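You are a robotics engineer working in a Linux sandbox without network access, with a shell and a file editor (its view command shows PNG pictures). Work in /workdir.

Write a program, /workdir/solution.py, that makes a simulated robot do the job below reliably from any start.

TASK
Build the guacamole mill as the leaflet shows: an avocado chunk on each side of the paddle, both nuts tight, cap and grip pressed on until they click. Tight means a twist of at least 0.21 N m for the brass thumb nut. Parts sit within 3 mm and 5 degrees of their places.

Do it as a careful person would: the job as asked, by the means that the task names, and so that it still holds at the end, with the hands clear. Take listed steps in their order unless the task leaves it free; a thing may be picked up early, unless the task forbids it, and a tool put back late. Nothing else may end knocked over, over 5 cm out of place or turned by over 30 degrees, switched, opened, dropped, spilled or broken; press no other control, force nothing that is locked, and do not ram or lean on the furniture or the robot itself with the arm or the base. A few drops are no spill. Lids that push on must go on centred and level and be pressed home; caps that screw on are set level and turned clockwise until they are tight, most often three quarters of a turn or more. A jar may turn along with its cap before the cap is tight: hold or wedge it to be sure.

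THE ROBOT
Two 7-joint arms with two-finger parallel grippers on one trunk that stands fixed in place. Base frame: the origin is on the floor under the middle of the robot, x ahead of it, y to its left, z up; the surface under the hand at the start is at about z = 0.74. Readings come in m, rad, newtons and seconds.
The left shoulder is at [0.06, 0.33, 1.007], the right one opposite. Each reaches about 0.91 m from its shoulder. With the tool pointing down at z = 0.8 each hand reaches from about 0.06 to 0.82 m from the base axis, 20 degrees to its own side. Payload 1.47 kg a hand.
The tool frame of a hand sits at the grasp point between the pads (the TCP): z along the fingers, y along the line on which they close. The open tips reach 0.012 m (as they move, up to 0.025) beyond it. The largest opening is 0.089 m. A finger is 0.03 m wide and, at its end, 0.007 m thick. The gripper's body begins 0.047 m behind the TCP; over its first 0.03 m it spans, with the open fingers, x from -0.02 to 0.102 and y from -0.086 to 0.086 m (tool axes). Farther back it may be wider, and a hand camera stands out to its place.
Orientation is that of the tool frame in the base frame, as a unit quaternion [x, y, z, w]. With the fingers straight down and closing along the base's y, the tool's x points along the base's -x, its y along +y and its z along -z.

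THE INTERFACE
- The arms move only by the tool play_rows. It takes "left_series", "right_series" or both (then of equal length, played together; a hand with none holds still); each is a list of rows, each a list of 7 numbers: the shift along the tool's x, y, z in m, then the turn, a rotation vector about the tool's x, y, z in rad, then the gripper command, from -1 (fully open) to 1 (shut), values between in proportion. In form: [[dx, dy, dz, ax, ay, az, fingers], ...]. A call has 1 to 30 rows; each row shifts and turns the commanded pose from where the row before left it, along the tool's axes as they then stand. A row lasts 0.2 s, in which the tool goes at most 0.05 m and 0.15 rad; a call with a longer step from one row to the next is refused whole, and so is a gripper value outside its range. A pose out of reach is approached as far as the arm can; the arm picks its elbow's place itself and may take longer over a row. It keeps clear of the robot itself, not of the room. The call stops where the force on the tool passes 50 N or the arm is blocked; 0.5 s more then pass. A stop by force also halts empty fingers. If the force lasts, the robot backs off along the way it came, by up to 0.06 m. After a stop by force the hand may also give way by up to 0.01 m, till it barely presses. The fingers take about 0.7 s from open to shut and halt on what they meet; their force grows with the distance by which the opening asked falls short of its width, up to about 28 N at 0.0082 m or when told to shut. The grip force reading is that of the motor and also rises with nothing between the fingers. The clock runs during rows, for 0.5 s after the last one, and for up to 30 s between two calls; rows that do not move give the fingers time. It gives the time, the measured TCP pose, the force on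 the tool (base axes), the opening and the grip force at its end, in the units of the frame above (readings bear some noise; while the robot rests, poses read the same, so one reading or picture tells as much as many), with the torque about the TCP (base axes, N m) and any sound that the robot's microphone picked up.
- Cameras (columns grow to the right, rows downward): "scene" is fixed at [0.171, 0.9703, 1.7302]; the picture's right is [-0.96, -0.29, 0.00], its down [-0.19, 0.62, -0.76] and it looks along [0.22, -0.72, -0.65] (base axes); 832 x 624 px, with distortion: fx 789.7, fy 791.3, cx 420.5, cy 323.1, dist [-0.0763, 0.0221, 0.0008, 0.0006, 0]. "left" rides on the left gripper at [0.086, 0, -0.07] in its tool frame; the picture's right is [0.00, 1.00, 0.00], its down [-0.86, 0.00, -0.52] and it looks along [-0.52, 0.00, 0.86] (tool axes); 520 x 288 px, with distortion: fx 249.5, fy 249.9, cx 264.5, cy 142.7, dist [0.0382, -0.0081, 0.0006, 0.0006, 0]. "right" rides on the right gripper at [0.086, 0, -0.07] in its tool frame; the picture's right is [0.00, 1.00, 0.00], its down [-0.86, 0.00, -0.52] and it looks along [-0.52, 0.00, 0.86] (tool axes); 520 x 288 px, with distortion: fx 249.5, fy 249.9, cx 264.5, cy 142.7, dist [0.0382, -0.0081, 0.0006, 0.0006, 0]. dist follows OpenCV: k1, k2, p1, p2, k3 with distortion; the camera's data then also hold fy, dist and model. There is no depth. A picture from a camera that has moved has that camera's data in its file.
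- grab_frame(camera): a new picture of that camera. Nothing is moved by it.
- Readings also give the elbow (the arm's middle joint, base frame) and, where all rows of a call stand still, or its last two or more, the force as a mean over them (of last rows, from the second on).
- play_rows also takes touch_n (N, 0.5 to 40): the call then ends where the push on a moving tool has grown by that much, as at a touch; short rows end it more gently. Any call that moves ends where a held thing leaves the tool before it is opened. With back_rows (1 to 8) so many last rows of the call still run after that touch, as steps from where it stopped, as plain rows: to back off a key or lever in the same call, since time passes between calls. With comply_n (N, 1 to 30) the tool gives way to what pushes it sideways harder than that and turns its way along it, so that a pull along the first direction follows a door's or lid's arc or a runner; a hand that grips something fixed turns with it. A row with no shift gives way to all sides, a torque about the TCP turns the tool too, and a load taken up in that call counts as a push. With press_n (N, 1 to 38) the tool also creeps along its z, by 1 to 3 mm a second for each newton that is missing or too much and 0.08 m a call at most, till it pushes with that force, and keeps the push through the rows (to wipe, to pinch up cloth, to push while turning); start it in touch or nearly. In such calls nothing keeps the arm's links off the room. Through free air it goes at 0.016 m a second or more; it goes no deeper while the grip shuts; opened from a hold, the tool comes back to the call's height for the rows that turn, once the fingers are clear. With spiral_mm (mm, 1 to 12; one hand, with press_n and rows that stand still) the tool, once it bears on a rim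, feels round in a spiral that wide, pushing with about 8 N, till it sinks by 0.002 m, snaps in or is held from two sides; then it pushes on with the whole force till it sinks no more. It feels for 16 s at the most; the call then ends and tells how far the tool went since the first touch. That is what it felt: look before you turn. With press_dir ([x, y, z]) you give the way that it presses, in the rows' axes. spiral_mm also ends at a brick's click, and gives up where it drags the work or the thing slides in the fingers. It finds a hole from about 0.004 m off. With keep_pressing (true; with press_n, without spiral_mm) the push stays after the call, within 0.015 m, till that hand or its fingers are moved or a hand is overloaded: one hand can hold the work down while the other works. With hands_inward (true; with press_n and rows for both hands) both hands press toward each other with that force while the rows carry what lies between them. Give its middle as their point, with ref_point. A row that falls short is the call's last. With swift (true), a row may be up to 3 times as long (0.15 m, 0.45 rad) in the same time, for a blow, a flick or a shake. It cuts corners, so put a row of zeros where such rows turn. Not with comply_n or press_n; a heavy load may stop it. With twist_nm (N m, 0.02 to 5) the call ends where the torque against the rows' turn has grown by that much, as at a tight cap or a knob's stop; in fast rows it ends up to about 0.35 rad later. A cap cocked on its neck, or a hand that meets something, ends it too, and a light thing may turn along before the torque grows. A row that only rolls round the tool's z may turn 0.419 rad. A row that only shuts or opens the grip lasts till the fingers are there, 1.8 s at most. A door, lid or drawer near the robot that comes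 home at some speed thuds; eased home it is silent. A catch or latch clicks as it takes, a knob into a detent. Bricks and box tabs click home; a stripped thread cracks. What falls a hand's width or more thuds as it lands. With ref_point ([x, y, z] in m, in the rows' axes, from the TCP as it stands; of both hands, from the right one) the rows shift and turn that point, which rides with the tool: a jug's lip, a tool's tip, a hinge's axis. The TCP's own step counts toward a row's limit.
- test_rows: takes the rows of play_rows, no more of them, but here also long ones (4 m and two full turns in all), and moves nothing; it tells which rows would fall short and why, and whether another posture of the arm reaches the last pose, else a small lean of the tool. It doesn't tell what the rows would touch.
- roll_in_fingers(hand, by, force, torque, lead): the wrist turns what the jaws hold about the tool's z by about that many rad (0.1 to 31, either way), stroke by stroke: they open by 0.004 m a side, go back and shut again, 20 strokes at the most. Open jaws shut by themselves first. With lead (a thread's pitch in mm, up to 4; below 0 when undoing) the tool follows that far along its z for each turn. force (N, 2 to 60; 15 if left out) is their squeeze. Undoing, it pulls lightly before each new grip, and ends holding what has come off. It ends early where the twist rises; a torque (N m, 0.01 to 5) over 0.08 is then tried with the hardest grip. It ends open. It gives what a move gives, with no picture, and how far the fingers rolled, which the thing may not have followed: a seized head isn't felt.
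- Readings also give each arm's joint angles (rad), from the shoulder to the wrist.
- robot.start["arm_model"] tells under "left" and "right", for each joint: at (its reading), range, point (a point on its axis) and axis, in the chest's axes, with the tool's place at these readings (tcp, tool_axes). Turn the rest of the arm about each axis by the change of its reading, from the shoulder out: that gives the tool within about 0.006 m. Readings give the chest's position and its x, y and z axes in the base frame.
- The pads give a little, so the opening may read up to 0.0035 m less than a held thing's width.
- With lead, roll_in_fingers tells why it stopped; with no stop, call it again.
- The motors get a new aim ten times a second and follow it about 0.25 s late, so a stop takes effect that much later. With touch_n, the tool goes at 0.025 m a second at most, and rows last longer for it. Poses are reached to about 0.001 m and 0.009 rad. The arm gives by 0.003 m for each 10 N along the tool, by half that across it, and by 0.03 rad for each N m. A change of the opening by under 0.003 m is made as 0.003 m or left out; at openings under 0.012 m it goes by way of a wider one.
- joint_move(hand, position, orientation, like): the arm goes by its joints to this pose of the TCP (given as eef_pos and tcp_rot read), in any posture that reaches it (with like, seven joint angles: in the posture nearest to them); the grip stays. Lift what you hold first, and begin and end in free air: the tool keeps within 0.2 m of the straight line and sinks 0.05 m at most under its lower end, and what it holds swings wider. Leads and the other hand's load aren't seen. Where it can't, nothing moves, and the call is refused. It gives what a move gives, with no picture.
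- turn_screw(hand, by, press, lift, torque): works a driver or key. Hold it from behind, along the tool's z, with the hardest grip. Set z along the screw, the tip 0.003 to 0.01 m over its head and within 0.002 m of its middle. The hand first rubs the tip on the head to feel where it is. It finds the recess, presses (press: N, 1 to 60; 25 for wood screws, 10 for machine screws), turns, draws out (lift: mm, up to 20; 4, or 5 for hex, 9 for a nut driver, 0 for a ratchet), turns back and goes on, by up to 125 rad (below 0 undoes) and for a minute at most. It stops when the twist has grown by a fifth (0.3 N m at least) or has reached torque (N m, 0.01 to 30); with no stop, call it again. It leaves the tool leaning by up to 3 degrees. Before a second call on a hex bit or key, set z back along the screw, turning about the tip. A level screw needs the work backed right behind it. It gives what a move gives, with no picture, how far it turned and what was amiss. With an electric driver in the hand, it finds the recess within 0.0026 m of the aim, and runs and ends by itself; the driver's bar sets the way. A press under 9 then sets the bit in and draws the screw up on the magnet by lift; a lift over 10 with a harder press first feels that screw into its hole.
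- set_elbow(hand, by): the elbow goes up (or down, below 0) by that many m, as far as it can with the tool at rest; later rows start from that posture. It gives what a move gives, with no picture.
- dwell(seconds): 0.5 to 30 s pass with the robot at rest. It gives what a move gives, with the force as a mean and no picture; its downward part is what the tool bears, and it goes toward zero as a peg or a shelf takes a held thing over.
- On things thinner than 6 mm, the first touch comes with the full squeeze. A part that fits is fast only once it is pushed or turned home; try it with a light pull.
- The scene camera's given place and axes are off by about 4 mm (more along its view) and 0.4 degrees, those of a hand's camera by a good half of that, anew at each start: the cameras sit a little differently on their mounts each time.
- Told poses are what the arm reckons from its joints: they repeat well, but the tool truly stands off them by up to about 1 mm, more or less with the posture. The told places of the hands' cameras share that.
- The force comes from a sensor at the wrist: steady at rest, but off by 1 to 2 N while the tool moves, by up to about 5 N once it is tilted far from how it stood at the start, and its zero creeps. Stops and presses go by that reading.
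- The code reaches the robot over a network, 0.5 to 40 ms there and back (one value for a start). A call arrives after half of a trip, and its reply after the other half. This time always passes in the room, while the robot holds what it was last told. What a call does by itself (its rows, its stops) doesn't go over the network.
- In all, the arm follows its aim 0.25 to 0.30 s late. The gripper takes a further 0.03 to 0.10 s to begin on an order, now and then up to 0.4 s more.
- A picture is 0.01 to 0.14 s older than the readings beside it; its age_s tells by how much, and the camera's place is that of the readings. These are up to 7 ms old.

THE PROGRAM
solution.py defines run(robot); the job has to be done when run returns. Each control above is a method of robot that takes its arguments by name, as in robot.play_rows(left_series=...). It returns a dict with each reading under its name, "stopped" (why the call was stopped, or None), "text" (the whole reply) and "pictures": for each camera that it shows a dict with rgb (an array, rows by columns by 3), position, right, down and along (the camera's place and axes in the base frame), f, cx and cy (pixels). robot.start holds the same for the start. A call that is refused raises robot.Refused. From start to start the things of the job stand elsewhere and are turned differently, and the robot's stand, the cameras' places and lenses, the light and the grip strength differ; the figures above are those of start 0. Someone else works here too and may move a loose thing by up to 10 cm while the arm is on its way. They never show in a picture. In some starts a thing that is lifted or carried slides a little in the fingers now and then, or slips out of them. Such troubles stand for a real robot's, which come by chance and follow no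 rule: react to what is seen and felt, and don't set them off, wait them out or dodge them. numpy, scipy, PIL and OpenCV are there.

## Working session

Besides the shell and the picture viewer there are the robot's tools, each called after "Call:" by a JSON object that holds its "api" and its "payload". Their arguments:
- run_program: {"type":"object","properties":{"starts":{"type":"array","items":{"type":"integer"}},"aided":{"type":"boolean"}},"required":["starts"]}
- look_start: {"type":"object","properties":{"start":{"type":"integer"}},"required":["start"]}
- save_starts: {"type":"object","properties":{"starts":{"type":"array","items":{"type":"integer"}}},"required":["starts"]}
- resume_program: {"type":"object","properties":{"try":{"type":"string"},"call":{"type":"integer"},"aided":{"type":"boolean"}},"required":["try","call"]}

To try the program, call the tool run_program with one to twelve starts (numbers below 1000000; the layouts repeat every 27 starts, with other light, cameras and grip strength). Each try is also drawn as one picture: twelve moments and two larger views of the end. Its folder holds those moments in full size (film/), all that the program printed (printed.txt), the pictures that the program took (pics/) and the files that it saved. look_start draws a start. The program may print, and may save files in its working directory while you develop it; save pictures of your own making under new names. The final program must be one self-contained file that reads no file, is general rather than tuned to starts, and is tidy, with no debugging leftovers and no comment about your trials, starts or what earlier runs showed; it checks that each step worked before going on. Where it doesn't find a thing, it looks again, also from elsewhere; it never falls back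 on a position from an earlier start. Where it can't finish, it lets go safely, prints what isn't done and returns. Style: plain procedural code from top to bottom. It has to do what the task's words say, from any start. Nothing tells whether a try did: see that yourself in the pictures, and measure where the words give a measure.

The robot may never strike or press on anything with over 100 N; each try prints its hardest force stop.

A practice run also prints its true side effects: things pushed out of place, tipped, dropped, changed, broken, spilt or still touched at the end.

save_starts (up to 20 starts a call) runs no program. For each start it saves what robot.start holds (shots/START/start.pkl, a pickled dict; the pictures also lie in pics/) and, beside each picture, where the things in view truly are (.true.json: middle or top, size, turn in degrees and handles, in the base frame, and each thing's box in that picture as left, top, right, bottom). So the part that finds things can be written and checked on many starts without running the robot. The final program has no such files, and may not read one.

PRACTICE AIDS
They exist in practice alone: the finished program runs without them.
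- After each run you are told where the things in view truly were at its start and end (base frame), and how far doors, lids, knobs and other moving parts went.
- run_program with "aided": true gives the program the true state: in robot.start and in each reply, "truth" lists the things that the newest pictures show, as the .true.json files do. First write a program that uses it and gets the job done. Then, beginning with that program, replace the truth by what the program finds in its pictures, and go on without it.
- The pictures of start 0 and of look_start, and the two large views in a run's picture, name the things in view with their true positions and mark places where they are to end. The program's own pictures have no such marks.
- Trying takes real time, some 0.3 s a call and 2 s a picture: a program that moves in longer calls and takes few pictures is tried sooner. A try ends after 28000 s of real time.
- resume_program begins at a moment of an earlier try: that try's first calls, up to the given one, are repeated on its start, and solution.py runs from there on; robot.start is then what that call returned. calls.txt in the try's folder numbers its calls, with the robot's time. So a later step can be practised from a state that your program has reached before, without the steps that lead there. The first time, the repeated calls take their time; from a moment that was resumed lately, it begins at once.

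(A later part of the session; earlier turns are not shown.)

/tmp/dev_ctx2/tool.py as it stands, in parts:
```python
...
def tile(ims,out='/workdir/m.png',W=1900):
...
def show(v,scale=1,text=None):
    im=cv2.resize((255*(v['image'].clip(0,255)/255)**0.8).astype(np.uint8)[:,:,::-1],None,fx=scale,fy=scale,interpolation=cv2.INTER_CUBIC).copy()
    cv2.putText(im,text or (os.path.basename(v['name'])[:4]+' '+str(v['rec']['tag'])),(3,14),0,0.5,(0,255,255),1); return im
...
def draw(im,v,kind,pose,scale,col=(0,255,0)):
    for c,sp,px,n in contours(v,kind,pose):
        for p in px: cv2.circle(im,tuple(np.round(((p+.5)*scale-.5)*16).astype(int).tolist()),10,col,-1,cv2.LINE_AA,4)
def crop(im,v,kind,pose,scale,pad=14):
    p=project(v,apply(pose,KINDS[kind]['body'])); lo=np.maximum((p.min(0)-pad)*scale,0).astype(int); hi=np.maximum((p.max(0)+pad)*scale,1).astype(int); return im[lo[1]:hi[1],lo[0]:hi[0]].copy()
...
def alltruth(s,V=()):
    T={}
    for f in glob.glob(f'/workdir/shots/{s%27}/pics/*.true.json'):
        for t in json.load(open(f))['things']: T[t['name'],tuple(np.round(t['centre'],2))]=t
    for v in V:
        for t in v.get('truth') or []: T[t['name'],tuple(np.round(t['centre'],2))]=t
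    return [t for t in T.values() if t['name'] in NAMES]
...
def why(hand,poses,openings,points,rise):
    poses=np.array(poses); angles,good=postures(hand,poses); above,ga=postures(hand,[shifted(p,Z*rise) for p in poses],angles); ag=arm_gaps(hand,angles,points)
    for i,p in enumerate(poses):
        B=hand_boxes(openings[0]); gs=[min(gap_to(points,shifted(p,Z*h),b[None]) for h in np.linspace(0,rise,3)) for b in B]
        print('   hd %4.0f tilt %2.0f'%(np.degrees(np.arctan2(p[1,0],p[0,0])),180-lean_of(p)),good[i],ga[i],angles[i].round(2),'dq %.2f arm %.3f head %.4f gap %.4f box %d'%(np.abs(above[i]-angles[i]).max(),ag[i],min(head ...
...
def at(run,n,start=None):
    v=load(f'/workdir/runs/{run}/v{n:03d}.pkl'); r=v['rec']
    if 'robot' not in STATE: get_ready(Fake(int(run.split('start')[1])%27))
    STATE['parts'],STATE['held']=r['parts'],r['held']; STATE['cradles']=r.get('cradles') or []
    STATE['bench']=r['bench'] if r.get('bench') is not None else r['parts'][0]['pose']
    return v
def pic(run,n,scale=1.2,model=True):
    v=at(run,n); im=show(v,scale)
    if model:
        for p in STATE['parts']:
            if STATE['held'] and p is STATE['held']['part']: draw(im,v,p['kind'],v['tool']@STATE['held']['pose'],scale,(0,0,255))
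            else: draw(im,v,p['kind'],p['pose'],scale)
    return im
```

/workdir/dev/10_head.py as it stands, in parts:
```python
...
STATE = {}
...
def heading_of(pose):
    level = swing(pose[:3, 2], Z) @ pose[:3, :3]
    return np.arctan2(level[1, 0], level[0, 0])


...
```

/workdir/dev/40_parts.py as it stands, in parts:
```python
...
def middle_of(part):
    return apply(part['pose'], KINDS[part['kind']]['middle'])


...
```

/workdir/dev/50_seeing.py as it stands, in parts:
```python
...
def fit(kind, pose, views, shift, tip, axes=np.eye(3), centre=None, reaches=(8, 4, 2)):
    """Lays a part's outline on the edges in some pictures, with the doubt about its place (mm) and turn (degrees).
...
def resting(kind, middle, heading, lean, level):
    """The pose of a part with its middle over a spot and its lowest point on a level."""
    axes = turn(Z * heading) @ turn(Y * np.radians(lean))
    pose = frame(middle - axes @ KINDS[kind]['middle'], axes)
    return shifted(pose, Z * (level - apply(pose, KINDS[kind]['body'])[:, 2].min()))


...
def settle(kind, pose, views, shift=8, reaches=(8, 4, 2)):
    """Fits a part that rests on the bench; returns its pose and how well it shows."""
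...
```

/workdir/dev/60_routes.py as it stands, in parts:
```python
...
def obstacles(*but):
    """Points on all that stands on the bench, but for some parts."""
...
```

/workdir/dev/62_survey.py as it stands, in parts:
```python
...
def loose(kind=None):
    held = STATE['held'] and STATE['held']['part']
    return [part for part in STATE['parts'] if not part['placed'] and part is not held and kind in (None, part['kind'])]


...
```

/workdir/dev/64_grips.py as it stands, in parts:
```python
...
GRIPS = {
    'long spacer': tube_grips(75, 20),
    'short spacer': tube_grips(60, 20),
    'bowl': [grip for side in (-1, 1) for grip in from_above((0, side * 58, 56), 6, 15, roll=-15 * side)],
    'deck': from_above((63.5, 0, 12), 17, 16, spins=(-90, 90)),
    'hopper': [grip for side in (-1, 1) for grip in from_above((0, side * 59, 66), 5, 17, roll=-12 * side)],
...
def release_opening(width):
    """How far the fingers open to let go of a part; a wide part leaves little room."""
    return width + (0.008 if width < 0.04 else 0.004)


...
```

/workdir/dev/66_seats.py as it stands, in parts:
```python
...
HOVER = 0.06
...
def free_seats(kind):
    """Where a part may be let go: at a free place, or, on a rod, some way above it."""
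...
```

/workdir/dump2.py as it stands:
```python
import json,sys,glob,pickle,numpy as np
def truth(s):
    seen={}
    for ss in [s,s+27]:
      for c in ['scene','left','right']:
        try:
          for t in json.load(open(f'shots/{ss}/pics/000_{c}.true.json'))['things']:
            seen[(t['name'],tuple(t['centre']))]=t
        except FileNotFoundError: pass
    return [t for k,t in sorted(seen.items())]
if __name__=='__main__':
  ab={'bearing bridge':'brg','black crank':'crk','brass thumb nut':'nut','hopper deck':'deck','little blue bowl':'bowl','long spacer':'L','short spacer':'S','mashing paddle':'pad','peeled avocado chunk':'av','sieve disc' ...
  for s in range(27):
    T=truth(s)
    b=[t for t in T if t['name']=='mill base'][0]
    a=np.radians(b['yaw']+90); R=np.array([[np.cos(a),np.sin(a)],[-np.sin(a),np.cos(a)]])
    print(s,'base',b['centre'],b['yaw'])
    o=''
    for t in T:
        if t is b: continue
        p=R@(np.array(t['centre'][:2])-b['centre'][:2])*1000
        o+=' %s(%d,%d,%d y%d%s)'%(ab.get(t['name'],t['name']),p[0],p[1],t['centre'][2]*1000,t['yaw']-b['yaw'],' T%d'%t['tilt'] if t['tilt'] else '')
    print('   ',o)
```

```bash
cd /workdir; cat dev/dbg.py dev/e4.py dev/build.sh dev/lg.sh dev/sub.py dev/plantest.py dev/tool.py
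```

```text
import pickle as _pk, time as _tm, base64 as _b64, zlib as _zl, traceback as _tb
np.set_printoptions(precision=4, suppress=True, linewidth=200, legacy='1.25') if np.__version__ >= '2' else np.set_printoptions(precision=4, suppress=True, linewidth=200)
_command = command
_LOG = {'n': 0}
def log(*a):
    with open('log.txt', 'a') as f: print('%6.1f' % STATE['readings']['time'], *a, file=f)
def checkpoint(name):
    d = {k: v for k, v in STATE.items() if k not in ('robot', 'readings')}
    d['readings'] = {k: v for k, v in STATE['readings'].items() if k not in ('pictures', 'truth', 'text')}
    d['start'] = {k: STATE['robot'].start[k] for k in ('arm_model', 'chest position')}
    _pk.dump(d, open('ck%03d.pkl' % _LOG['n'], 'wb')); log('=====', name, 'checkpoint', _LOG['n'])
def restore(robot, blob, n):
    d = _pk.loads(_zl.decompress(_b64.b64decode(blob)))
    robot.start.update(d.pop('start')); STATE.update(d, robot=robot); _LOG['n'] = n
def command(name, **k):
    h = k.get('hand') or k.get('camera') or ('left' if 'left_series' in k else 'right')
    _LOG['n'] += 1
    try:
        r = _command(name, **k)
    except Setback as e:
        log('#%d' % _LOG['n'], name, 'REFUSED', e); raise
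    if name == 'grab_frame':
        _pk.dump({'pic': r['pictures'][h], 'hand': h, 'width': STATE['readings'].get(h + '_width'), 'mount': STATE['mount'].get(h), 'truth': r.get('truth'), 'tag': _LOG.get('tag'), 'parts': STATE.get('parts'), 'held': STATE.get('held'), 'bench': STATE.get('bench'), 'cradles': STATE.get('cradles')}, open('v%03d.pkl' % _LOG['n'], 'wb'))
        log('#%d' % _LOG['n'], 'look', h)
    elif name != 'dwell':
        o = {a: b for a, b in k.items() if not a.endswith('series') and a not in ('press_dir', 'hand', 'position', 'orientation', 'like')}
        extra = {a: b for a, b in r.items() if not a.startswith(('left_', 'right_', 'chest', 'left j', 'right j')) and a not in ('time', 'text', 'stopped', 'pictures', 'truth')}
        log('#%d' % _LOG['n'], name[:4], h[0], o or '', np.array(r[h + '_eef_pos']), 'F', r[h + '_ft_force'], 'T', r[h + '_ft_torque'], 'w', r[h + '_width'], r[h + '_gripper_force'], (r['stopped'] or '').replace('the force on the tool changed by as much as was asked', 'TOUCH').split('; the commanded')[0][:200], extra or '')
    return r


def run(robot):
    if RESUME: restore(robot, *RESUME)
    else:
        get_ready(robot)
        take_stock()
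        for p in STATE['parts']: log(p['kind'], '%.2f' % p['score'], middle_of(p), '%.0f' % lean_of(p['pose']))
    try:
        for kind in PLACES:
            for attempt in range(6):
                if len(placed(kind)) < KINDS[kind]['count']:
                    _LOG['tag'] = kind
                    checkpoint(kind)
                    if kind == 'deck' and under_deck(): set_aside(under_deck()[0])
                    else: put_in(kind, 0)
    except Setback as e:
        print('setback', kind, e); log('SETBACK', e); look('right'); look('left')
#!/bin/bash
# usage: [CK=runs/x/ckNNN.pkl] build.sh [extra files...]
cd /workdir; cat dev/[1-7][0-9]_*.py "$@" > solution.py
if [ $# -gt 0 ]; then python3 - <<P >> solution.py
import base64,zlib
ck="$CK"
print('\nRESUME =', (base64.b64encode(zlib.compress(open(ck,'rb').read())).decode(), int(ck[-7:-4])) if ck else None)
P
fi
python3 -m py_compile solution.py && wc -l solution.py; python3 -m pyflakes solution.py 2>/dev/null
#!/bin/bash
# compact log: lg.sh run [from-pattern]
sed -n "/${2:-=====}/,\$p" /workdir/runs/$1/log.txt | grep -v '#[0-9]* join' | grep -v '#.* play .  \[.*[0-9]  $' | sed 's/array(//g; s/stopped in row/row/; s/ (right hand)//; s/ (left hand)//; s/{.stopped.*//; s/  */ /g' | cut -c1-${W:-170}
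def sub(f,a,b):
    s=open('/workdir/dev/'+f).read(); assert s.count(a)==1,(f,a,s.count(a)); open('/workdir/dev/'+f,'w').write(s.replace(a,b))
exec(open('/workdir/dev/tool.py').read())
import time
def scene(s):
    STATE.pop('bench',None); get_ready(Fake(s)); P=[]
    for t in alltruth(s):
        k,p=true_pose(t)
        if k=='leaflet' or any(q['kind']==k and np.linalg.norm(q['pose'][:2,3]-p[:2,3])<0.005 for q in P): continue
        if t['tilt']>1:
            if t['tilt']<80: continue
            p=resting(k,np.array(t['centre']),np.radians(t['yaw']),90,0.74 if t['centre'][2]<0.756 else 0.752)
        else: p[2,3]=min([0.752,0.761,0.74],key=lambda z:abs(z-p[2,3]))
        P.append({'kind':k,'pose':p,'placed':k=='base','score':1})
    STATE['parts']=P; STATE['bench']=placed('base')[0]['pose']
    P.append({'kind':'leaflet','pose':STATE['bench']@frame([0.17,0.02,-0.012]),'placed':True,'score':1})
def fake_aside(p):
    pl=plan_aside(p); seats=pl and pl['seats']
    if not pl: return ' %s:NOASIDE'%p['kind']
    c,seat,tool=best_seat(pl['hand'],p['kind'],pl['grip'],seats,obstacles(p)); p['pose']=shifted(tool@inverse(pl['grip']['pose']),-Z*seat['short'])
    return ' %s>%s'%(p['kind'][:6],(apply(inverse(STATE['bench']),middle_of(p))[:2]*1000).astype(int))
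if __name__=='__main__':
  for s in map(int,sys.argv[1:]):
    scene(s); o=''; t0=time.time()
    for kind in PLACES:
        if kind=='deck':
            for p in under_deck(): o+=fake_aside(p)
        for n in range(KINDS[kind]['count']):
            L=sorted(loose(kind),key=lambda p:lean_of(p['pose'])); place=free_seats(kind)[0]['place']
            if L:
                p=L[0]; pl=plan_pick(p,GRIPS[kind],free_seats(kind))
                for _ in range(2):
                  if not pl:
                    o+=fake_aside(in_the_way(p) or p); pl=plan_pick(p,GRIPS[kind],free_seats(kind))
                if pl:
                    c,seat,tool=best_seat(pl['hand'],kind,pl['grip'],free_seats(kind),obstacles(p)); place=seat['place']
                    o+=' %s:%s%.1f'%(kind[:3],pl['hand'][0],pl['cost'])
                else: o+=' %s:NOPLAN'%kind
                STATE['parts']=[q for q in STATE['parts'] if q is not p]
            STATE['parts'].append({'kind':kind,'pose':places(kind)[place],'placed':True,'score':1,'place':place})
    print(s,'%.0fs'%(time.time()-t0),o,flush=True)
import sys,pickle,glob,json,os
for f in sorted(glob.glob('/workdir/dev/[1-7][0-9]_*.py')): exec(compile(open(f).read(),f,'exec'))
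np.set_printoptions(precision=4,suppress=True,linewidth=170)
log=lambda *a: None
def start_mount(s,h):
    st=pickle.load(open(f'/workdir/shots/{s}/start.pkl','rb'))
    return calibrate([make_view(st['pictures'][h],0.089,CAMERA_MOUNT)])
def oldview(run,name,s,h,w=0.089):
    return make_view(pickle.load(open(f'/workdir/runs/{run}/{name}.pkl','rb')),w,start_mount(s,h))
def rectify(v,o,a,b,ra,rb,res,grid=0.005):
    A,B=np.meshgrid(np.arange(ra[0],ra[1],res),np.arange(rb[1],rb[0],-res))
    uv=project(v,np.array(o)+A[...,None]*np.array(a)+B[...,None]*np.array(b)).astype(np.float32)
    im=cv2.remap(v['image'],uv[...,0],uv[...,1],cv2.INTER_CUBIC)
    im=(255*(im.clip(0,255)/255)**0.8).astype(np.uint8)[:,:,::-1].copy(); ov=im.copy()
    for k in range(-60,61):
        col=(0,0,255) if k==0 else (255,0,0) if k%2==0 else (255,255,0)
        c=int(round((k*grid-ra[0])/res)); cv2.line(ov,(c,0),(c,im.shape[0]),col,1)
        c=int(round((rb[1]-k*grid)/res)); cv2.line(ov,(0,c),(im.shape[1],c),col,1)
    return cv2.addWeighted(im,0.65,ov,0.35,0)
def side(v,o,ra,rb,res,grid=0.005):
    d=unit((np.array(o)-v['eye'][:3,3])*[1,1,0]); return rectify(v,o,np.cross(d,Z),Z,ra,rb,res,grid)
def tile(ims,out='/workdir/m.png',W=1900):
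    rows=[[]];x=0
    for i in ims:
        if x+i.shape[1]>W and rows[-1]: rows.append([]);x=0
        rows[-1].append(i);x+=i.shape[1]+4
    H=sum(max(i.shape[0] for i in r)+4 for r in rows);Wd=max(sum(i.shape[1]+4 for i in r) for r in rows);O=np.zeros((H,Wd,3),np.uint8);y=0
    for r in rows:
        x=0
        for i in r: O[y:y+i.shape[0],x:x+i.shape[1]]=i;x+=i.shape[1]+4
        y+=max(i.shape[0] for i in r)+4
    cv2.imwrite(out,O)
class Fake:
    class Refused(Exception): pass
    def __init__(s,n): s.start=pickle.load(open(f'/workdir/shots/{n}/start.pkl','rb'))
def load(path):
    d=pickle.load(open(path,'rb')); v=make_view(d['pic'],d['width'] if d['width'] is not None else 0.089,d['mount']); v['rec']=d; v['name']=path; return v
def views(run): return [load(f) for f in sorted(glob.glob(f'/workdir/runs/{run}/v*.pkl'))]
def show(v,scale=1,text=None):
    im=cv2.resize((255*(v['image'].clip(0,255)/255)**0.8).astype(np.uint8)[:,:,::-1],None,fx=scale,fy=scale,interpolation=cv2.INTER_CUBIC).copy()
    cv2.putText(im,text or (os.path.basename(v['name'])[:4]+' '+str(v['rec']['tag'])),(3,14),0,0.5,(0,255,255),1); return im
def tri(*pairs):
    A=np.zeros((3,3));B=np.zeros(3)
    for v,px in pairs:
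        d=unit(rays(v,px));M=np.eye(3)-np.outer(d,d);A+=M;B+=M@v['eye'][:3,3]
    return np.linalg.solve(A,B)
NAMES={'mill base':'base','little blue bowl':'bowl','hopper deck':'deck','steel hopper':'hopper','sieve disc':'sieve','mashing paddle':'paddle','peeled avocado chunk':'chunk','bearing bridge':'bridge','black crank':'crank','brass thumb nut':'nut','brass shaft cap':'cap','green crank grip':'grip','long spacer':'long spacer','short spacer':'short spacer','mill leaflet':'leaflet'}
def true_pose(t):
    k=NAMES[t['name']]; b=KINDS[k]['body']; c=(b.min(0)+b.max(0))/2
    R=turn(Z*np.radians(t['yaw']+90))
    return k,frame(np.array(t['centre'])-R@c,R)
def draw(im,v,kind,pose,scale,col=(0,255,0)):
    for c,sp,px,n in contours(v,kind,pose):
        for p in px: cv2.circle(im,tuple(np.round(((p+.5)*scale-.5)*16).astype(int).tolist()),10,col,-1,cv2.LINE_AA,4)
def crop(im,v,kind,pose,scale,pad=14):
    p=project(v,apply(pose,KINDS[kind]['body'])); lo=np.maximum((p.min(0)-pad)*scale,0).astype(int); hi=np.maximum((p.max(0)+pad)*scale,1).astype(int); return im[lo[1]:hi[1],lo[0]:hi[0]].copy()
def surveys():
    out={}
    for s in (0,1,2,5,7,11,12,14):
        out[s]=[]
        for n,h in (('s0','left'),('s1','right'),('s2','right')):
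            v=oldview(f'008_start{s}',n,s,h); v['truth']=pickle.load(open(f'/workdir/runs/008_start{s}/{n}.pkl','rb'))['truth']; v['name']=f'{s}{n}'; v['rec']={'tag':''}; out[s].append(v)
    return out
sys.path.insert(0,'/workdir')
def alltruth(s,V=()):
    T={}
    for f in glob.glob(f'/workdir/shots/{s%27}/pics/*.true.json'):
        for t in json.load(open(f))['things']: T[t['name'],tuple(np.round(t['centre'],2))]=t
    for v in V:
        for t in v.get('truth') or []: T[t['name'],tuple(np.round(t['centre'],2))]=t
    return [t for t in T.values() if t['name'] in NAMES]
def compare(parts,T):
    o=''; used=set()
    for p in parts:
        b=KINDS[p['kind']]['body']; c=apply(p['pose'],(b.min(0)+b.max(0))/2)
        C=[t for t in T if NAMES[t['name']]==p['kind']]
        if not C: o+=' ?%s(%.2f,%s,L%d)'%(p['kind'],p['score'],np.round(c,3),lean_of(p['pose'])); continue
        t=min(C,key=lambda t:np.linalg.norm(c-t['centre'])); e=(c-t['centre'])*1000; used.add(id(t))
        dl=min(lean_of(p['pose']),180-lean_of(p['pose']))-min(t['tilt'],180-t['tilt'])
        if np.abs(e).max()>3.5 or abs(dl)>6 or p['score']<0.5: o+=' %s(%.2f e%s L%d/%d)'%(p['kind'],p['score'],np.round(e).astype(int),lean_of(p['pose']),t['tilt'])
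    for k in KINDS:
        n=sum(p['kind']==k for p in parts)
        if n<KINDS[k]['count'] and k!='leaflet': o+=' MISSING '+k
    return o
def setup(run,s):
    STATE.pop('bench',None); get_ready(Fake(s%27)); V=views(run)
    for v in V: v['truth']=v['rec']['truth']
    p=[p for p in sort_out(sightings('base',V[:2])+sightings('deck',V[:2]),[]) if p['kind']=='base'][0]
    p.update(pose=p['pose'] @ frame(axes=turn(Z * np.pi * (p['pose'][0, 0] < 0))), placed=True)
    STATE['parts'],STATE['bench']=[p],p['pose']
    for v in V: v.pop('clear',None)
    return V
def overlay(V,parts,scale=1.2):
    ims=[]
    for v in V:
        im=show(v,scale)
        for p in parts: draw(im,v,p['kind'],p['pose'],scale)
        ims.append(im)
    return ims
def why(hand,poses,openings,points,rise):
    poses=np.array(poses); angles,good=postures(hand,poses); above,ga=postures(hand,[shifted(p,Z*rise) for p in poses],angles); ag=arm_gaps(hand,angles,points)
    for i,p in enumerate(poses):
        B=hand_boxes(openings[0]); gs=[min(gap_to(points,shifted(p,Z*h),b[None]) for h in np.linspace(0,rise,3)) for b in B]
        print('   hd %4.0f tilt %2.0f'%(np.degrees(np.arctan2(p[1,0],p[0,0])),180-lean_of(p)),good[i],ga[i],angles[i].round(2),'dq %.2f arm %.3f head %.4f gap %.4f box %d'%(np.abs(above[i]-angles[i]).max(),ag[i],min(headroom(p,hand_boxes(o)) for o in openings),min(gs),np.argmin(gs)))
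def build_to(last):
    for kind in PLACES:
        if kind==last: return
        for n in range(KINDS[kind]['count']):
            L=loose(kind)
            if L: STATE['parts']=[p for p in STATE['parts'] if p is not L[0]]
            STATE['parts'].append({'kind':kind,'pose':places(kind)[n],'placed':True,'score':1,'place':n})
def at(run,n,start=None):
    v=load(f'/workdir/runs/{run}/v{n:03d}.pkl'); r=v['rec']
    if 'robot' not in STATE: get_ready(Fake(int(run.split('start')[1])%27))
    STATE['parts'],STATE['held']=r['parts'],r['held']; STATE['cradles']=r.get('cradles') or []
    STATE['bench']=r['bench'] if r.get('bench') is not None else r['parts'][0]['pose']
    return v
def pic(run,n,scale=1.2,model=True):
    v=at(run,n); im=show(v,scale)
    if model:
        for p in STATE['parts']:
            if STATE['held'] and p is STATE['held']['part']: draw(im,v,p['kind'],v['tool']@STATE['held']['pose'],scale,(0,0,255))
            else: draw(im,v,p['kind'],p['pose'],scale)
    return im
```

```bash
cd /workdir; ls runs/020_start6; grep -A3 'roll' runs/020_start6/log.txt | cut -c1-700; cat runs/020_start6/printed.txt | head -30; grep -n roll runs/020_start6/calls.txt | cut -c1-600
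```

```text
calls.txt
ck429.pkl
ck481.pkl
ck524.pkl
film
film.png
log.txt
pics
printed.txt
solution.py
v431.pkl
v434.pkl
v439.pkl
v445.pkl
v476.pkl
v481.pkl
v483.pkl
v486.pkl
v491.pkl
v496.pkl
v500.pkl
v519.pkl
v524.pkl
v526.pkl
v528.pkl
v529.pkl
v530.pkl
 782.5 #475 roll r {'by': 30.787608005179976, 'force': 20, 'torque': 0.3, 'lead': 1.25} [ 0.4598 -0.061   0.965 ] F [0.1, 0.2, -0.3] T [-0.04, 0.02, -0.01] w 0.044 0.1  {'fingers rolled': 19.373, 'strokes': 7}
 782.5 : [[1.0, 0.0, 0.0], [0.0, 1.0, 0.0], [0.0, 0.0, 1.0]]
fingers rolled: 19.373
strokes: 7 0.002948422662730543
 782.5 #476 look right
 783.5 #477 play r  [ 0.4598 -0.061   0.965 ] F [0.2, 0.1, -0.3] T [-0.03, 0.04, -0.01] w 0.0372 0.0  
--
 896.1 #518 roll r {'by': 30.787608005179976, 'force': 20, 'torque': 0.3, 'lead': 1.25} [ 0.459  -0.2422  0.965 ] F [0.2, -0.1, -0.5] T [-0.01, 0.03, -0.01] w 0.0444 0.1  {'fingers rolled': 19.548, 'strokes': 7}
 896.1 : [[1.0, 0.0, 0.0], [0.0, 1.0, 0.0], [0.0, 0.0, 1.0]]
fingers rolled: 19.548
strokes: 7 0.004033399551159111
 896.1 #519 look right
 897.1 #520 play r  [ 0.459  -0.2422  0.965 ] F [0.3, 0.1, -0.4] T [-0.03, 0.04, -0.01] w 0.0372 0.1  
setback crank there is no way to move the crank aside
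475:475 782.5 s roll_in_fingers
518:518 896.1 s roll_in_fingers
```

```bash
cd /workdir; cat > /tmp/a.py <<'E'
exec(open('/workdir/dev/tool.py').read())
v=at('020_start6',528)
for p in STATE['parts']: print(p['kind'],p['placed'],middle_of(p),round(np.degrees(heading_of(p['pose']))))
part=loose('crank')[0]
for g in GRIPS['crank']:
    print('pick'); why('right',[part['pose']@g['pose']],[g['width']+0.006,g['width']],obstacles(),HOVER)
    for s in free_seats('crank'):
        print('seat',s['rise']); why('right',[s['pose']@g['pose']],[release_opening(g['width']),g['width']],obstacles(part),s['rise'])
tile([pic('020_start6',n,1.8) for n in (476,519,524,528)])
E
python3 /tmp/a.py
```

```text
base True [ 0.4594 -0.1528  0.7635] -1
leaflet True [ 0.717  -0.0704  0.8714] -7
long spacer True [ 0.4605 -0.0619  0.812 ] 29
long spacer True [ 0.4578 -0.2444  0.812 ] 14
bowl True [ 0.4582 -0.1515  0.8025] 74
deck True [ 0.4597 -0.153   0.8555] 179
hopper True [ 0.4565 -0.1527  0.91  ] -61
sieve True [ 0.4572 -0.1521  0.8485] -46
paddle True [ 0.4581 -0.1534  0.8642] 180
chunk True [ 0.4846 -0.1531  0.8644] 2
chunk True [ 0.4269 -0.152   0.8645] -178
short spacer True [ 0.4602 -0.0623  0.8915] 29
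short spacer True [ 0.4589 -0.2443  0.8915] -1
bridge True [ 0.4596 -0.1517  0.928 ] -1
nut True [ 0.4594 -0.0606  0.942 ] 89
nut True [ 0.4587 -0.247   0.942 ] 89
grip False [ 0.2566 -0.2991  0.7643] 111
crank False [ 0.2744 -0.0814  0.7581] -1
cap False [ 0.6117 -0.4381  0.749 ] -3
pick
   hd  -91 tilt  0 True True [ 0.87 -0.03  0.    2.74  0.    0.44  2.46] dq 0.23 arm 0.072 head 0.0011 gap 0.0030 box 0
seat 0.057999999999999996
   hd  -90 tilt  0 True True [ 0.37 -0.15  0.    2.16  0.    1.13  1.94] dq 0.17 arm 0.095 head 0.2050 gap 0.0115 box 0
pick
   hd   89 tilt  0 True True [ 0.87 -0.03  0.    2.74  0.    0.44 -0.68] dq 0.23 arm 0.071 head 0.0011 gap 0.0030 box 0
seat 0.057999999999999996
   hd   90 tilt  0 True True [ 0.37 -0.14  0.    2.16  0.    1.13 -1.2 ] dq 0.17 arm 0.095 head 0.2050 gap 0.0115 box 1
pick
   hd  -91 tilt 15 True True [ 0.9  -0.1   0.    2.86  0.75  0.24  1.77] dq 0.35 arm 0.058 head 0.0011 gap 0.0030 box 0
seat 0.057999999999999996
   hd  -90 tilt 15 True True [ 0.23 -0.21  0.    2.24  0.29  1.06  1.67] dq 0.16 arm 0.287 head 0.2050 gap 0.0127 box 0
pick
   hd   89 tilt 15 True True [ 0.96  0.09  0.    2.52 -0.21  0.76 -0.43] dq 0.19 arm 0.072 head 0.0011 gap 0.0030 box 0
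seat 0.057999999999999996
   hd   90 tilt 15 True True [ 0.5  -0.05  0.    2.03 -0.24  1.29 -0.98] dq 0.16 arm 0.093 head 0.2050 gap 0.0111 box 3
pick
   hd  -91 tilt 15 True True [ 0.96  0.09  0.    2.52 -0.21  0.76  2.72] dq 0.19 arm 0.072 head 0.0011 gap 0.0030 box 0
seat 0.057999999999999996
   hd  -90 tilt 15 True True [ 0.5  -0.05  0.    2.04 -0.24  1.29  2.16] dq 0.16 arm 0.093 head 0.2050 gap 0.0111 box 2
pick
   hd   89 tilt 15 True True [ 0.89 -0.1   0.    2.86  0.75  0.24 -1.38] dq 0.35 arm 0.058 head 0.0011 gap 0.0030 box 0
seat 0.057999999999999996
   hd   90 tilt 15 True True [ 0.23 -0.21  0.    2.24  0.29  1.06 -1.47] dq 0.16 arm 0.287 head 0.2050 gap 0.0127 box 1
```

View /workdir/m.png

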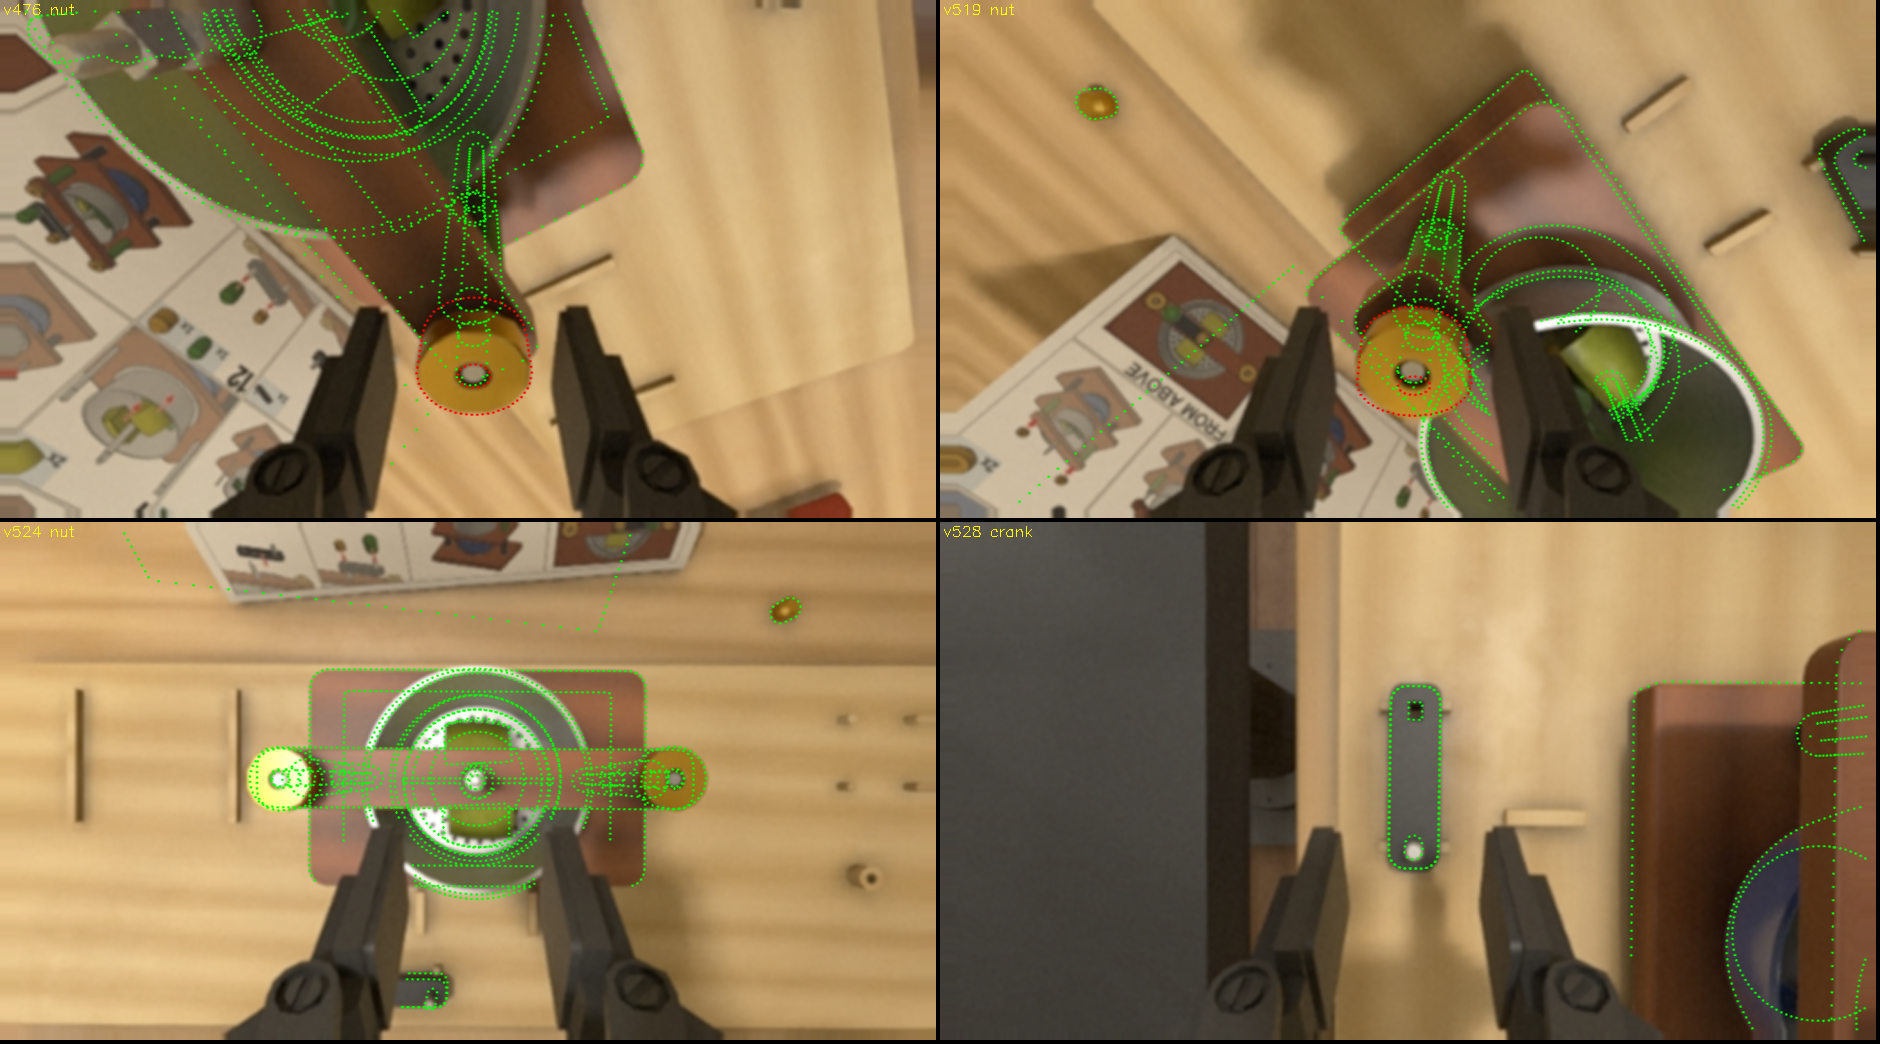

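```bash
cd /workdir; cat > /tmp/a.py <<'E'
exec(open('/workdir/dev/tool.py').read())
for s in range(27):
    for t in alltruth(s):
        if t['name']=='black crank': print(s,t['centre'],t['size'],t['yaw'],t['tilt'])
v=at('020_start6',528)
print([t for t in v['rec']['truth'] if 'crank' in t['name'] or 'cap' in t['name']])
E
python3 /tmp/a.py; python3 dump2.py | head -40
```

```text
0 [0.427, -0.083, 0.777] [0.088, 0.024, 0.032] -90.0 0
1 [0.38, 0.029, 0.777] [0.088, 0.024, 0.032] -91.0 0
2 [0.33, 0.069, 0.777] [0.088, 0.024, 0.032] -90.0 0
3 [0.38, 0.019, 0.777] [0.088, 0.024, 0.032] -90.0 0
4 [0.28, 0.069, 0.777] [0.088, 0.024, 0.032] -90.0 0
5 [0.28, 0.019, 0.777] [0.088, 0.024, 0.032] -90.0 0
6 [0.275, -0.082, 0.777] [0.088, 0.024, 0.032] -91.0 0
7 [0.43, 0.019, 0.777] [0.088, 0.024, 0.032] -90.0 0
8 [0.38, 0.019, 0.777] [0.088, 0.024, 0.032] -90.0 0
9 [0.378, 0.005, 0.777] [0.088, 0.024, 0.032] -90.0 0
10 [0.427, -0.035, 0.777] [0.088, 0.024, 0.032] -89.0 0
11 [0.323, 0.01, 0.777] [0.088, 0.024, 0.032] -90.0 0
12 [0.38, -0.029, 0.777] [0.088, 0.024, 0.032] -90.0 0
13 [0.33, 0.069, 0.777] [0.088, 0.024, 0.032] -90.0 0
14 [0.33, -0.031, 0.777] [0.088, 0.024, 0.032] -90.0 0
15 [0.28, 0.119, 0.777] [0.088, 0.024, 0.032] -90.0 0
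16 [0.38, 0.019, 0.777] [0.088, 0.024, 0.032] -90.0 0
17 [0.43, 0.019, 0.777] [0.088, 0.024, 0.032] -90.0 0
18 [0.47, -0.032, 0.777] [0.088, 0.024, 0.032] -90.0 0
19 [0.38, -0.031, 0.777] [0.088, 0.024, 0.032] -90.0 0
20 [0.33, -0.031, 0.777] [0.088, 0.024, 0.032] -90.0 0
21 [0.33, 0.069, 0.777] [0.088, 0.024, 0.032] -90.0 0
22 [0.38, -0.081, 0.777] [0.088, 0.024, 0.032] -90.0 0
23 [0.376, -0.076, 0.777] [0.088, 0.024, 0.032] -89.0 0
24 [0.325, 0.011, 0.777] [0.088, 0.024, 0.032] -90.0 0
25 [0.43, 0.019, 0.777] [0.088, 0.024, 0.032] -90.0 0
26 [0.43, 0.019, 0.777] [0.088, 0.024, 0.032] -90.0 0
[{'name': 'black crank', 'centre': [0.275, -0.082, 0.777], 'size': [0.088, 0.024, 0.032], 'yaw': -91.0, 'tilt': 0, 'foot_top_z': [0.761, 0.793]}, {'name': 'green crank grip', 'centre': [0.256, -0.299, 0.764], 'size': [0.026, 0.026, 0.035], 'yaw': 8.0, 'tilt': 86, 'foot_top_z': [0.747, 0.781]}]
0 base [0.613, -0.152, 0.852] -90.0
     brg(-120,0,768 y0) crk(-186,68,777 y0) nut(-142,-403,759 y108) nut(24,-438,752 y49 T50) deck(19,290,767 y0) bowl(25,-220,780 y0) L(-211,-245,789 y-90) L(153,-307,749 y-5 T90) pad(-83,-345,816 y0) av(-162,-199,766 y0) av(-92,-199,766 y0) S(21,-350,782 y190) S(154,-437,749 y179 T90) sv(-203,195,761 y240) hop(-168,421,785 y75)
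1 base [0.564, -0.042, 0.852] -91.0
     brg(-120,0,768 y0) crk(-185,67,777 y0) brass shaft cap(-221,4,761 y193) nut(-232,-295,752 y116 T52) nut(0,-362,759 y-86) deck(17,290,767 y0) bowl(25,-219,780 y0) L(-117,-421,789 y-42) L(93,-331,789 y257) pad(-83,-345,816 y0) av(-162,-200,766 y0) av(-92,-200,766 y0) S(-179,-252,782 y-74) S(-78,-268,782 y43) sv(-151,204,761 y0) hop(-152,349,785 y0)
2 base [0.515, 0.0, 0.852] -90.0
     brg(-120,0,768 y0) crk(-185,69,777 y0) nut(-134,-396,759 y67) nut(51,-349,759 y48) deck(20,290,767 y0) bowl(25,-220,780 y0) L(127,-238,777 y-39) L(156,-417,749 y4 T90) pad(-85,-345,816 y0) av(-163,-200,766 y0) av(-93,-200,766 y0) S(-209,-198,782 y-47) S(69,-476,749 y90 T90) sv(-150,205,761 y0) hop(-150,350,785 y0)
3 base [0.565, -0.05, 0.852] -90.0
     brg(-119,0,768 y0) crk(-184,69,777 y0) nut(-221,-400,759 y217) nut(-182,-283,759 y-78) deck(20,290,767 y0) bowl(134,-298,774 y8 T13) L(-167,-469,749 y89 T90) L(116,-185,777 y222) pad(-84,-345,816 y0) av(-162,-200,766 y0) av(-92,-200,766 y0) S(-98,-418,782 y-84) S(44,-478,749 y-86 T90) sv(-191,206,761 y242) hop(-138,419,785 y85)
4 base [0.465, 0.0, 0.852] -90.0
     brg(-120,0,768 y0) crk(-185,69,777 y0) brass shaft cap(-169,-135,761 y172) nut(-212,-279,759 y-60) nut(-21,-405,759 y-28) deck(19,290,767 y0) bowl(33,-225,780 y261) L(-150,-420,789 y127) L(142,-86,755 y167 T85) pad(-85,-345,816 y0) av(-163,-200,766 y0) av(-93,-200,766 y0) S(51,-473,749 y-87 T90) S(97,-345,782 y24) sv(-183,202,761 y-14) hop(-183,384,785 y142)
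5 base [0.465, -0.05, 0.852] -90.0
     brg(-120,0,768 y0) crk(-185,69,777 y0) nut(-196,-441,750 y-10 T30) nut(-39,-356,759 y-20) deck(19,290,767 y0) bowl(24,-220,780 y0) L(-127,-271,789 y167) L(114,-312,777 y-4) pad(-85,-345,816 y0) av(-163,-200,766 y0) av(-93,-200,766 y0) S(-218,-190,782 y-43) S(-50,-420,782 y64) sv(-150,205,761 y0) hop(-181,393,785 y248)
6 base [0.459, -0.153, 0.852] -91.0
     brg(-120,0,768 y0) crk(-185,67,777 y0) nut(-128,-289,759 y-20) nut(-7,-429,759 y-32) deck(17,290,767 y0) bowl(25,-219,780 y0) L(58,-344,789 y154) L(120,-66,777 y-47) pad(-82,-345,816 y0) av(-162,-200,766 y0) av(-92,-200,766 y0) S(-129,-360,782 y-79) S(-71,-418,782 y206) sv(-206,207,761 y188) hop(-161,413,785 y221)
7 base [0.615, -0.05, 0.852] -90.0
     brg(-120,0,768 y0) crk(-185,69,777 y0) nut(-235,-279,749 y170 T25) nut(-165,-289,759 y71) deck(20,290,767 y0) bowl(25,-220,780 y0) L(84,-410,789 y-71) L(134,-255,777 y43) pad(-84,-345,816 y0) av(-162,-200,766 y0) av(-92,-200,766 y0) S(-192,-382,782 y57) S(21,-409,782 y134) sv(-192,205,761 y13) hop(-184,387,785 y-8)
8 base [0.565, -0.05, 0.852] -90.0
     brg(-119,0,768 y0) crk(-184,69,777 y0) nut(-211,-419,759 y205) nut(-158,-361,759 y262) deck(20,290,767 y0) bowl(25,-220,780 y0) L(-234,-293,777 y231) L(19,-313,789 y-39) pad(-84,-345,816 y0) av(-162,-200,766 y0) av(-92,-200,766 y0) S(-28,-359,782 y252) S(137,-412,749 y183 T90) sv(-149,205,761 y0) hop(-176,369,785 y161)
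9 base [0.563, -0.063, 0.852] -90.0
     brg(-119,-1,768 y0) crk(-184,68,777 y0) nut(-219,-392,759 y-4) nut(-206,-271,759 y238) deck(19,290,767 y0) bowl(26,-219,780 y0) L(92,-371,789 y161) L(131,-277,777 y251) pad(-82,-346,816 y0) av(-161,-201,766 y0) av(-91,-201,766 y0) S(-108,-426,782 y130) S(-19,-314,782 y243) sv(-171,209,761 y102) hop(-181,418,785 y237)
10 base [0.613, -0.1, 0.852] -89.0
     brg(-120,0,768 y0) crk(-184,68,777 y0) nut(-188,-393,759 y103) nut(-137,-336,759 y143) deck(19,289,767 y0) bowl(44,-202,780 y102) L(-18,-362,789 y97) L(101,-317,789 y265) pad(-83,-345,816 y0) av(-162,-201,766 y0) av(-92,-200,766 y0) S(-207,-283,782 y90) S(-94,-253,782 y83) sv(-150,203,761 y0) hop(-154,369,785 y266)
11 base [0.508, -0.06, 0.852] -90.0
     brg(-120,1,768 y0) crk(-185,69,777 y0) nut(-33,-427,759 y235) nut(110,-350,754 y155 T65) deck(20,290,767 y0) bowl(24,-220,780 y0) L(-223,-304,789 y150) L(54,-330,789 y0) pad(-86,-345,816 y0) av(-164,-199,766 y0) av(-94,-200,766 y0) S(-139,-256,782 y206) S(82,-429,782 y66) sv(-165,231,761 y13) hop(-191,439,781 y187 T10)
12 base [0.565, -0.098, 0.852] -90.0
     brg(-119,0,768 y0) crk(-184,69,777 y0) brass shaft cap(-57,141,761 y8) nut(-166,-417,759 y193) nut(43,-357,759 y87) nut(44,-357,759 y87) deck(19,290,767 y0) bowl(25,-220,780 y0) L(-112,-419,789 y193) L(94,-328,789 y255) L(95,-328,789 y255) pad(-84,-345,816 y0) pad(-83,-345,816 y0) av(-162,-199,766 y0) av(-92,-199,766 y0) S(-209,-418,782 y6) S(146,-410,749 y178 T90) sv(-149,205,761 y0) hop(-188,436,782 y-74 T10)
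13 base [0.515, 0.0, 0.852] -90.0
     brg(-120,0,768 y0) crk(-185,69,777 y0) nut(-233,-408,753 y-31 T53) nut(-175,-402,759 y124) deck(20,290,767 y0) bowl(25,-220,780 y0) L(-185,-314,789 y-54) L(77,-327,789 y51) pad(-85,-345,816 y0) av(-164,-200,766 y0) av(-94,-200,766 y0) S(-200,-254,782 y134) S(-32,-427,782 y-76) sv(-186,206,761 y-17) hop(-168,415,785 y44)
14 base [0.515, -0.1, 0.852] -90.0
     brg(-120,0,768 y0) crk(-185,69,777 y0) nut(-210,-345,759 y75) nut(-34,-444,754 y-85 T90) deck(20,290,767 y0) bowl(53,-197,780 y2) L(95,-306,789 y11) L(157,-349,749 y180 T90) pad(-85,-345,816 y0) av(-163,-199,766 y0) av(-93,-199,766 y0) S(-115,-425,782 y69) S(58,-421,782 y62) sv(-205,198,761 y64) hop(-175,378,785 y-16)
15 base [0.465, 0.05, 0.852] -90.0
     brg(-120,0,768 y0) crk(-185,68,777 y0) nut(-161,-260,759 y85) nut(-89,-425,759 y118) deck(19,290,767 y0) bowl(24,-220,780 y0) L(-5,-330,789 y0) L(123,-251,777 y-40) pad(-85,-345,816 y0) av(-163,-200,766 y0) av(-93,-200,766 y0) S(-159,-423,782 y-72) S(13,-461,749 y260 T90) sv(-201,194,761 y172) hop(-159,375,785 y-52)
16 base [0.565, -0.05, 0.852] -90.0
     brg(-119,0,768 y0) crk(-184,69,777 y0) nut(-192,-396,759 y228) nut(114,-384,752 y-53 T50) deck(20,290,767 y0) bowl(25,-220,780 y0) L(-39,-319,789 y249) L(117,-144,777 y84) pad(-84,-345,816 y0) av(-162,-200,766 y0) av(-92,-200,766 y0) S(-208,-296,782 y44) S(-50,-468,749 y267 T90) sv(-149,205,761 y0) hop(-149,350,785 y0)
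17 base [0.615, -0.05, 0.852] -90.0
     brg(-120,0,768 y0) crk(-185,69,777 y0) nut(-221,-422,759 y166) nut(70,-438,752 y157 T52) deck(20,290,767 y0) bowl(43,-231,780 y97) L(-176,-256,789 y-39) L(11,-335,789 y-89) pad(-84,-345,816 y0) av(-162,-200,766 y0) av(-92,-200,766 y0) S(-168,-395,782 y46) S(-95,-466,749 y90 T90) sv(-149,205,761 y0) hop(-179,386,785 y71)
18 base [0.655, -0.1, 0.852] -90.0
     brg(-120,-1,768 y0) crk(-185,68,777 y0) nut(-173,-410,759 y239) nut(-157,-319,759 y180) deck(19,290,767 y0) bowl(27,-220,780 y0) L(149,-349,749 y-6 T90) L(151,-316,749 y180 T90) pad(-82,-346,816 y0) av(-162,-200,766 y0) av(-92,-200,766 y0) S(-60,-464,749 y-85 T90) S(84,-429,782 y6) sv(-151,204,761 y0) hop(-133,369,785 y93)
19 base [0.565, -0.1, 0.852] -90.0
     brg(-119,0,768 y0) crk(-184,69,777 y0) nut(-198,-352,759 y95) nut(-157,-403,759 y-70) deck(20,290,767 y0) bowl(25,-220,780 y0) L(19,-427,789 y-26) L(66,-317,789 y-80) pad(-84,-345,816 y0) av(-163,-199,766 y0) av(-93,-199,766 y0) S(-136,-310,782 y162) S(-6,-366,782 y84) sv(-196,196,761 y231) hop(-151,374,785 y-8)Exception ignored on flushing sys.stdout:
BrokenPipeError: [Errno 32] Broken pipe
```

```bash
cd /workdir; grep -H '^ *[0-9.]* crank' runs/01[23]*/log.txt; cat > /tmp/a.py <<'E'
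exec(open('/workdir/dev/tool.py').read())
for n in (526,528):
    v=at('020_start6',n)
    ims=[]
    for lev in (0.752,0.761):
        p=resting('crank',np.array([0.2745,-0.0815,0]),0,0,lev)
        p,s=settle('crank',p,[v]); sh=fit('crank',p,[v],(1,1,.1),(.1,.1,1),reaches=(2,))[1]
        print(n,lev,s,sh,p[:3,3]); im=show(v,6); draw(im,v,'crank',p,6); ims.append(crop(im,v,'crank',p,6))
    ims.append(crop(show(v,6),v,'crank',p,6))
tile(ims)
E
python3 /tmp/a.py
```

```text
runs/012_start1/log.txt:  32.9 crank 0.78 [0.379  0.0286 0.7669] 0
runs/012_start10/log.txt:  29.9 crank 0.83 [ 0.4261 -0.0349  0.7581] 0
runs/012_start21/log.txt:  30.4 crank 0.81 [0.3297 0.0695 0.7669] 0
runs/012_start6/log.txt:  33.1 crank 0.83 [ 0.2758 -0.081   0.7669] 0
runs/013_start19/log.txt:  34.5 crank 0.70 [ 0.3797 -0.0289  0.7581] 0
526 0.752 0.8844348621003222 0.9010684233011098 [ 0.2749 -0.0495  0.7521]
526 0.761 0.873376695318683 0.8985722133138387 [ 0.275  -0.0493  0.761 ]
528 0.752 0.8869176727237582 0.8983665169162527 [ 0.2746 -0.0492  0.7521]
528 0.761 0.8799843344100018 0.9115516884515378 [ 0.2747 -0.0492  0.761 ]
```

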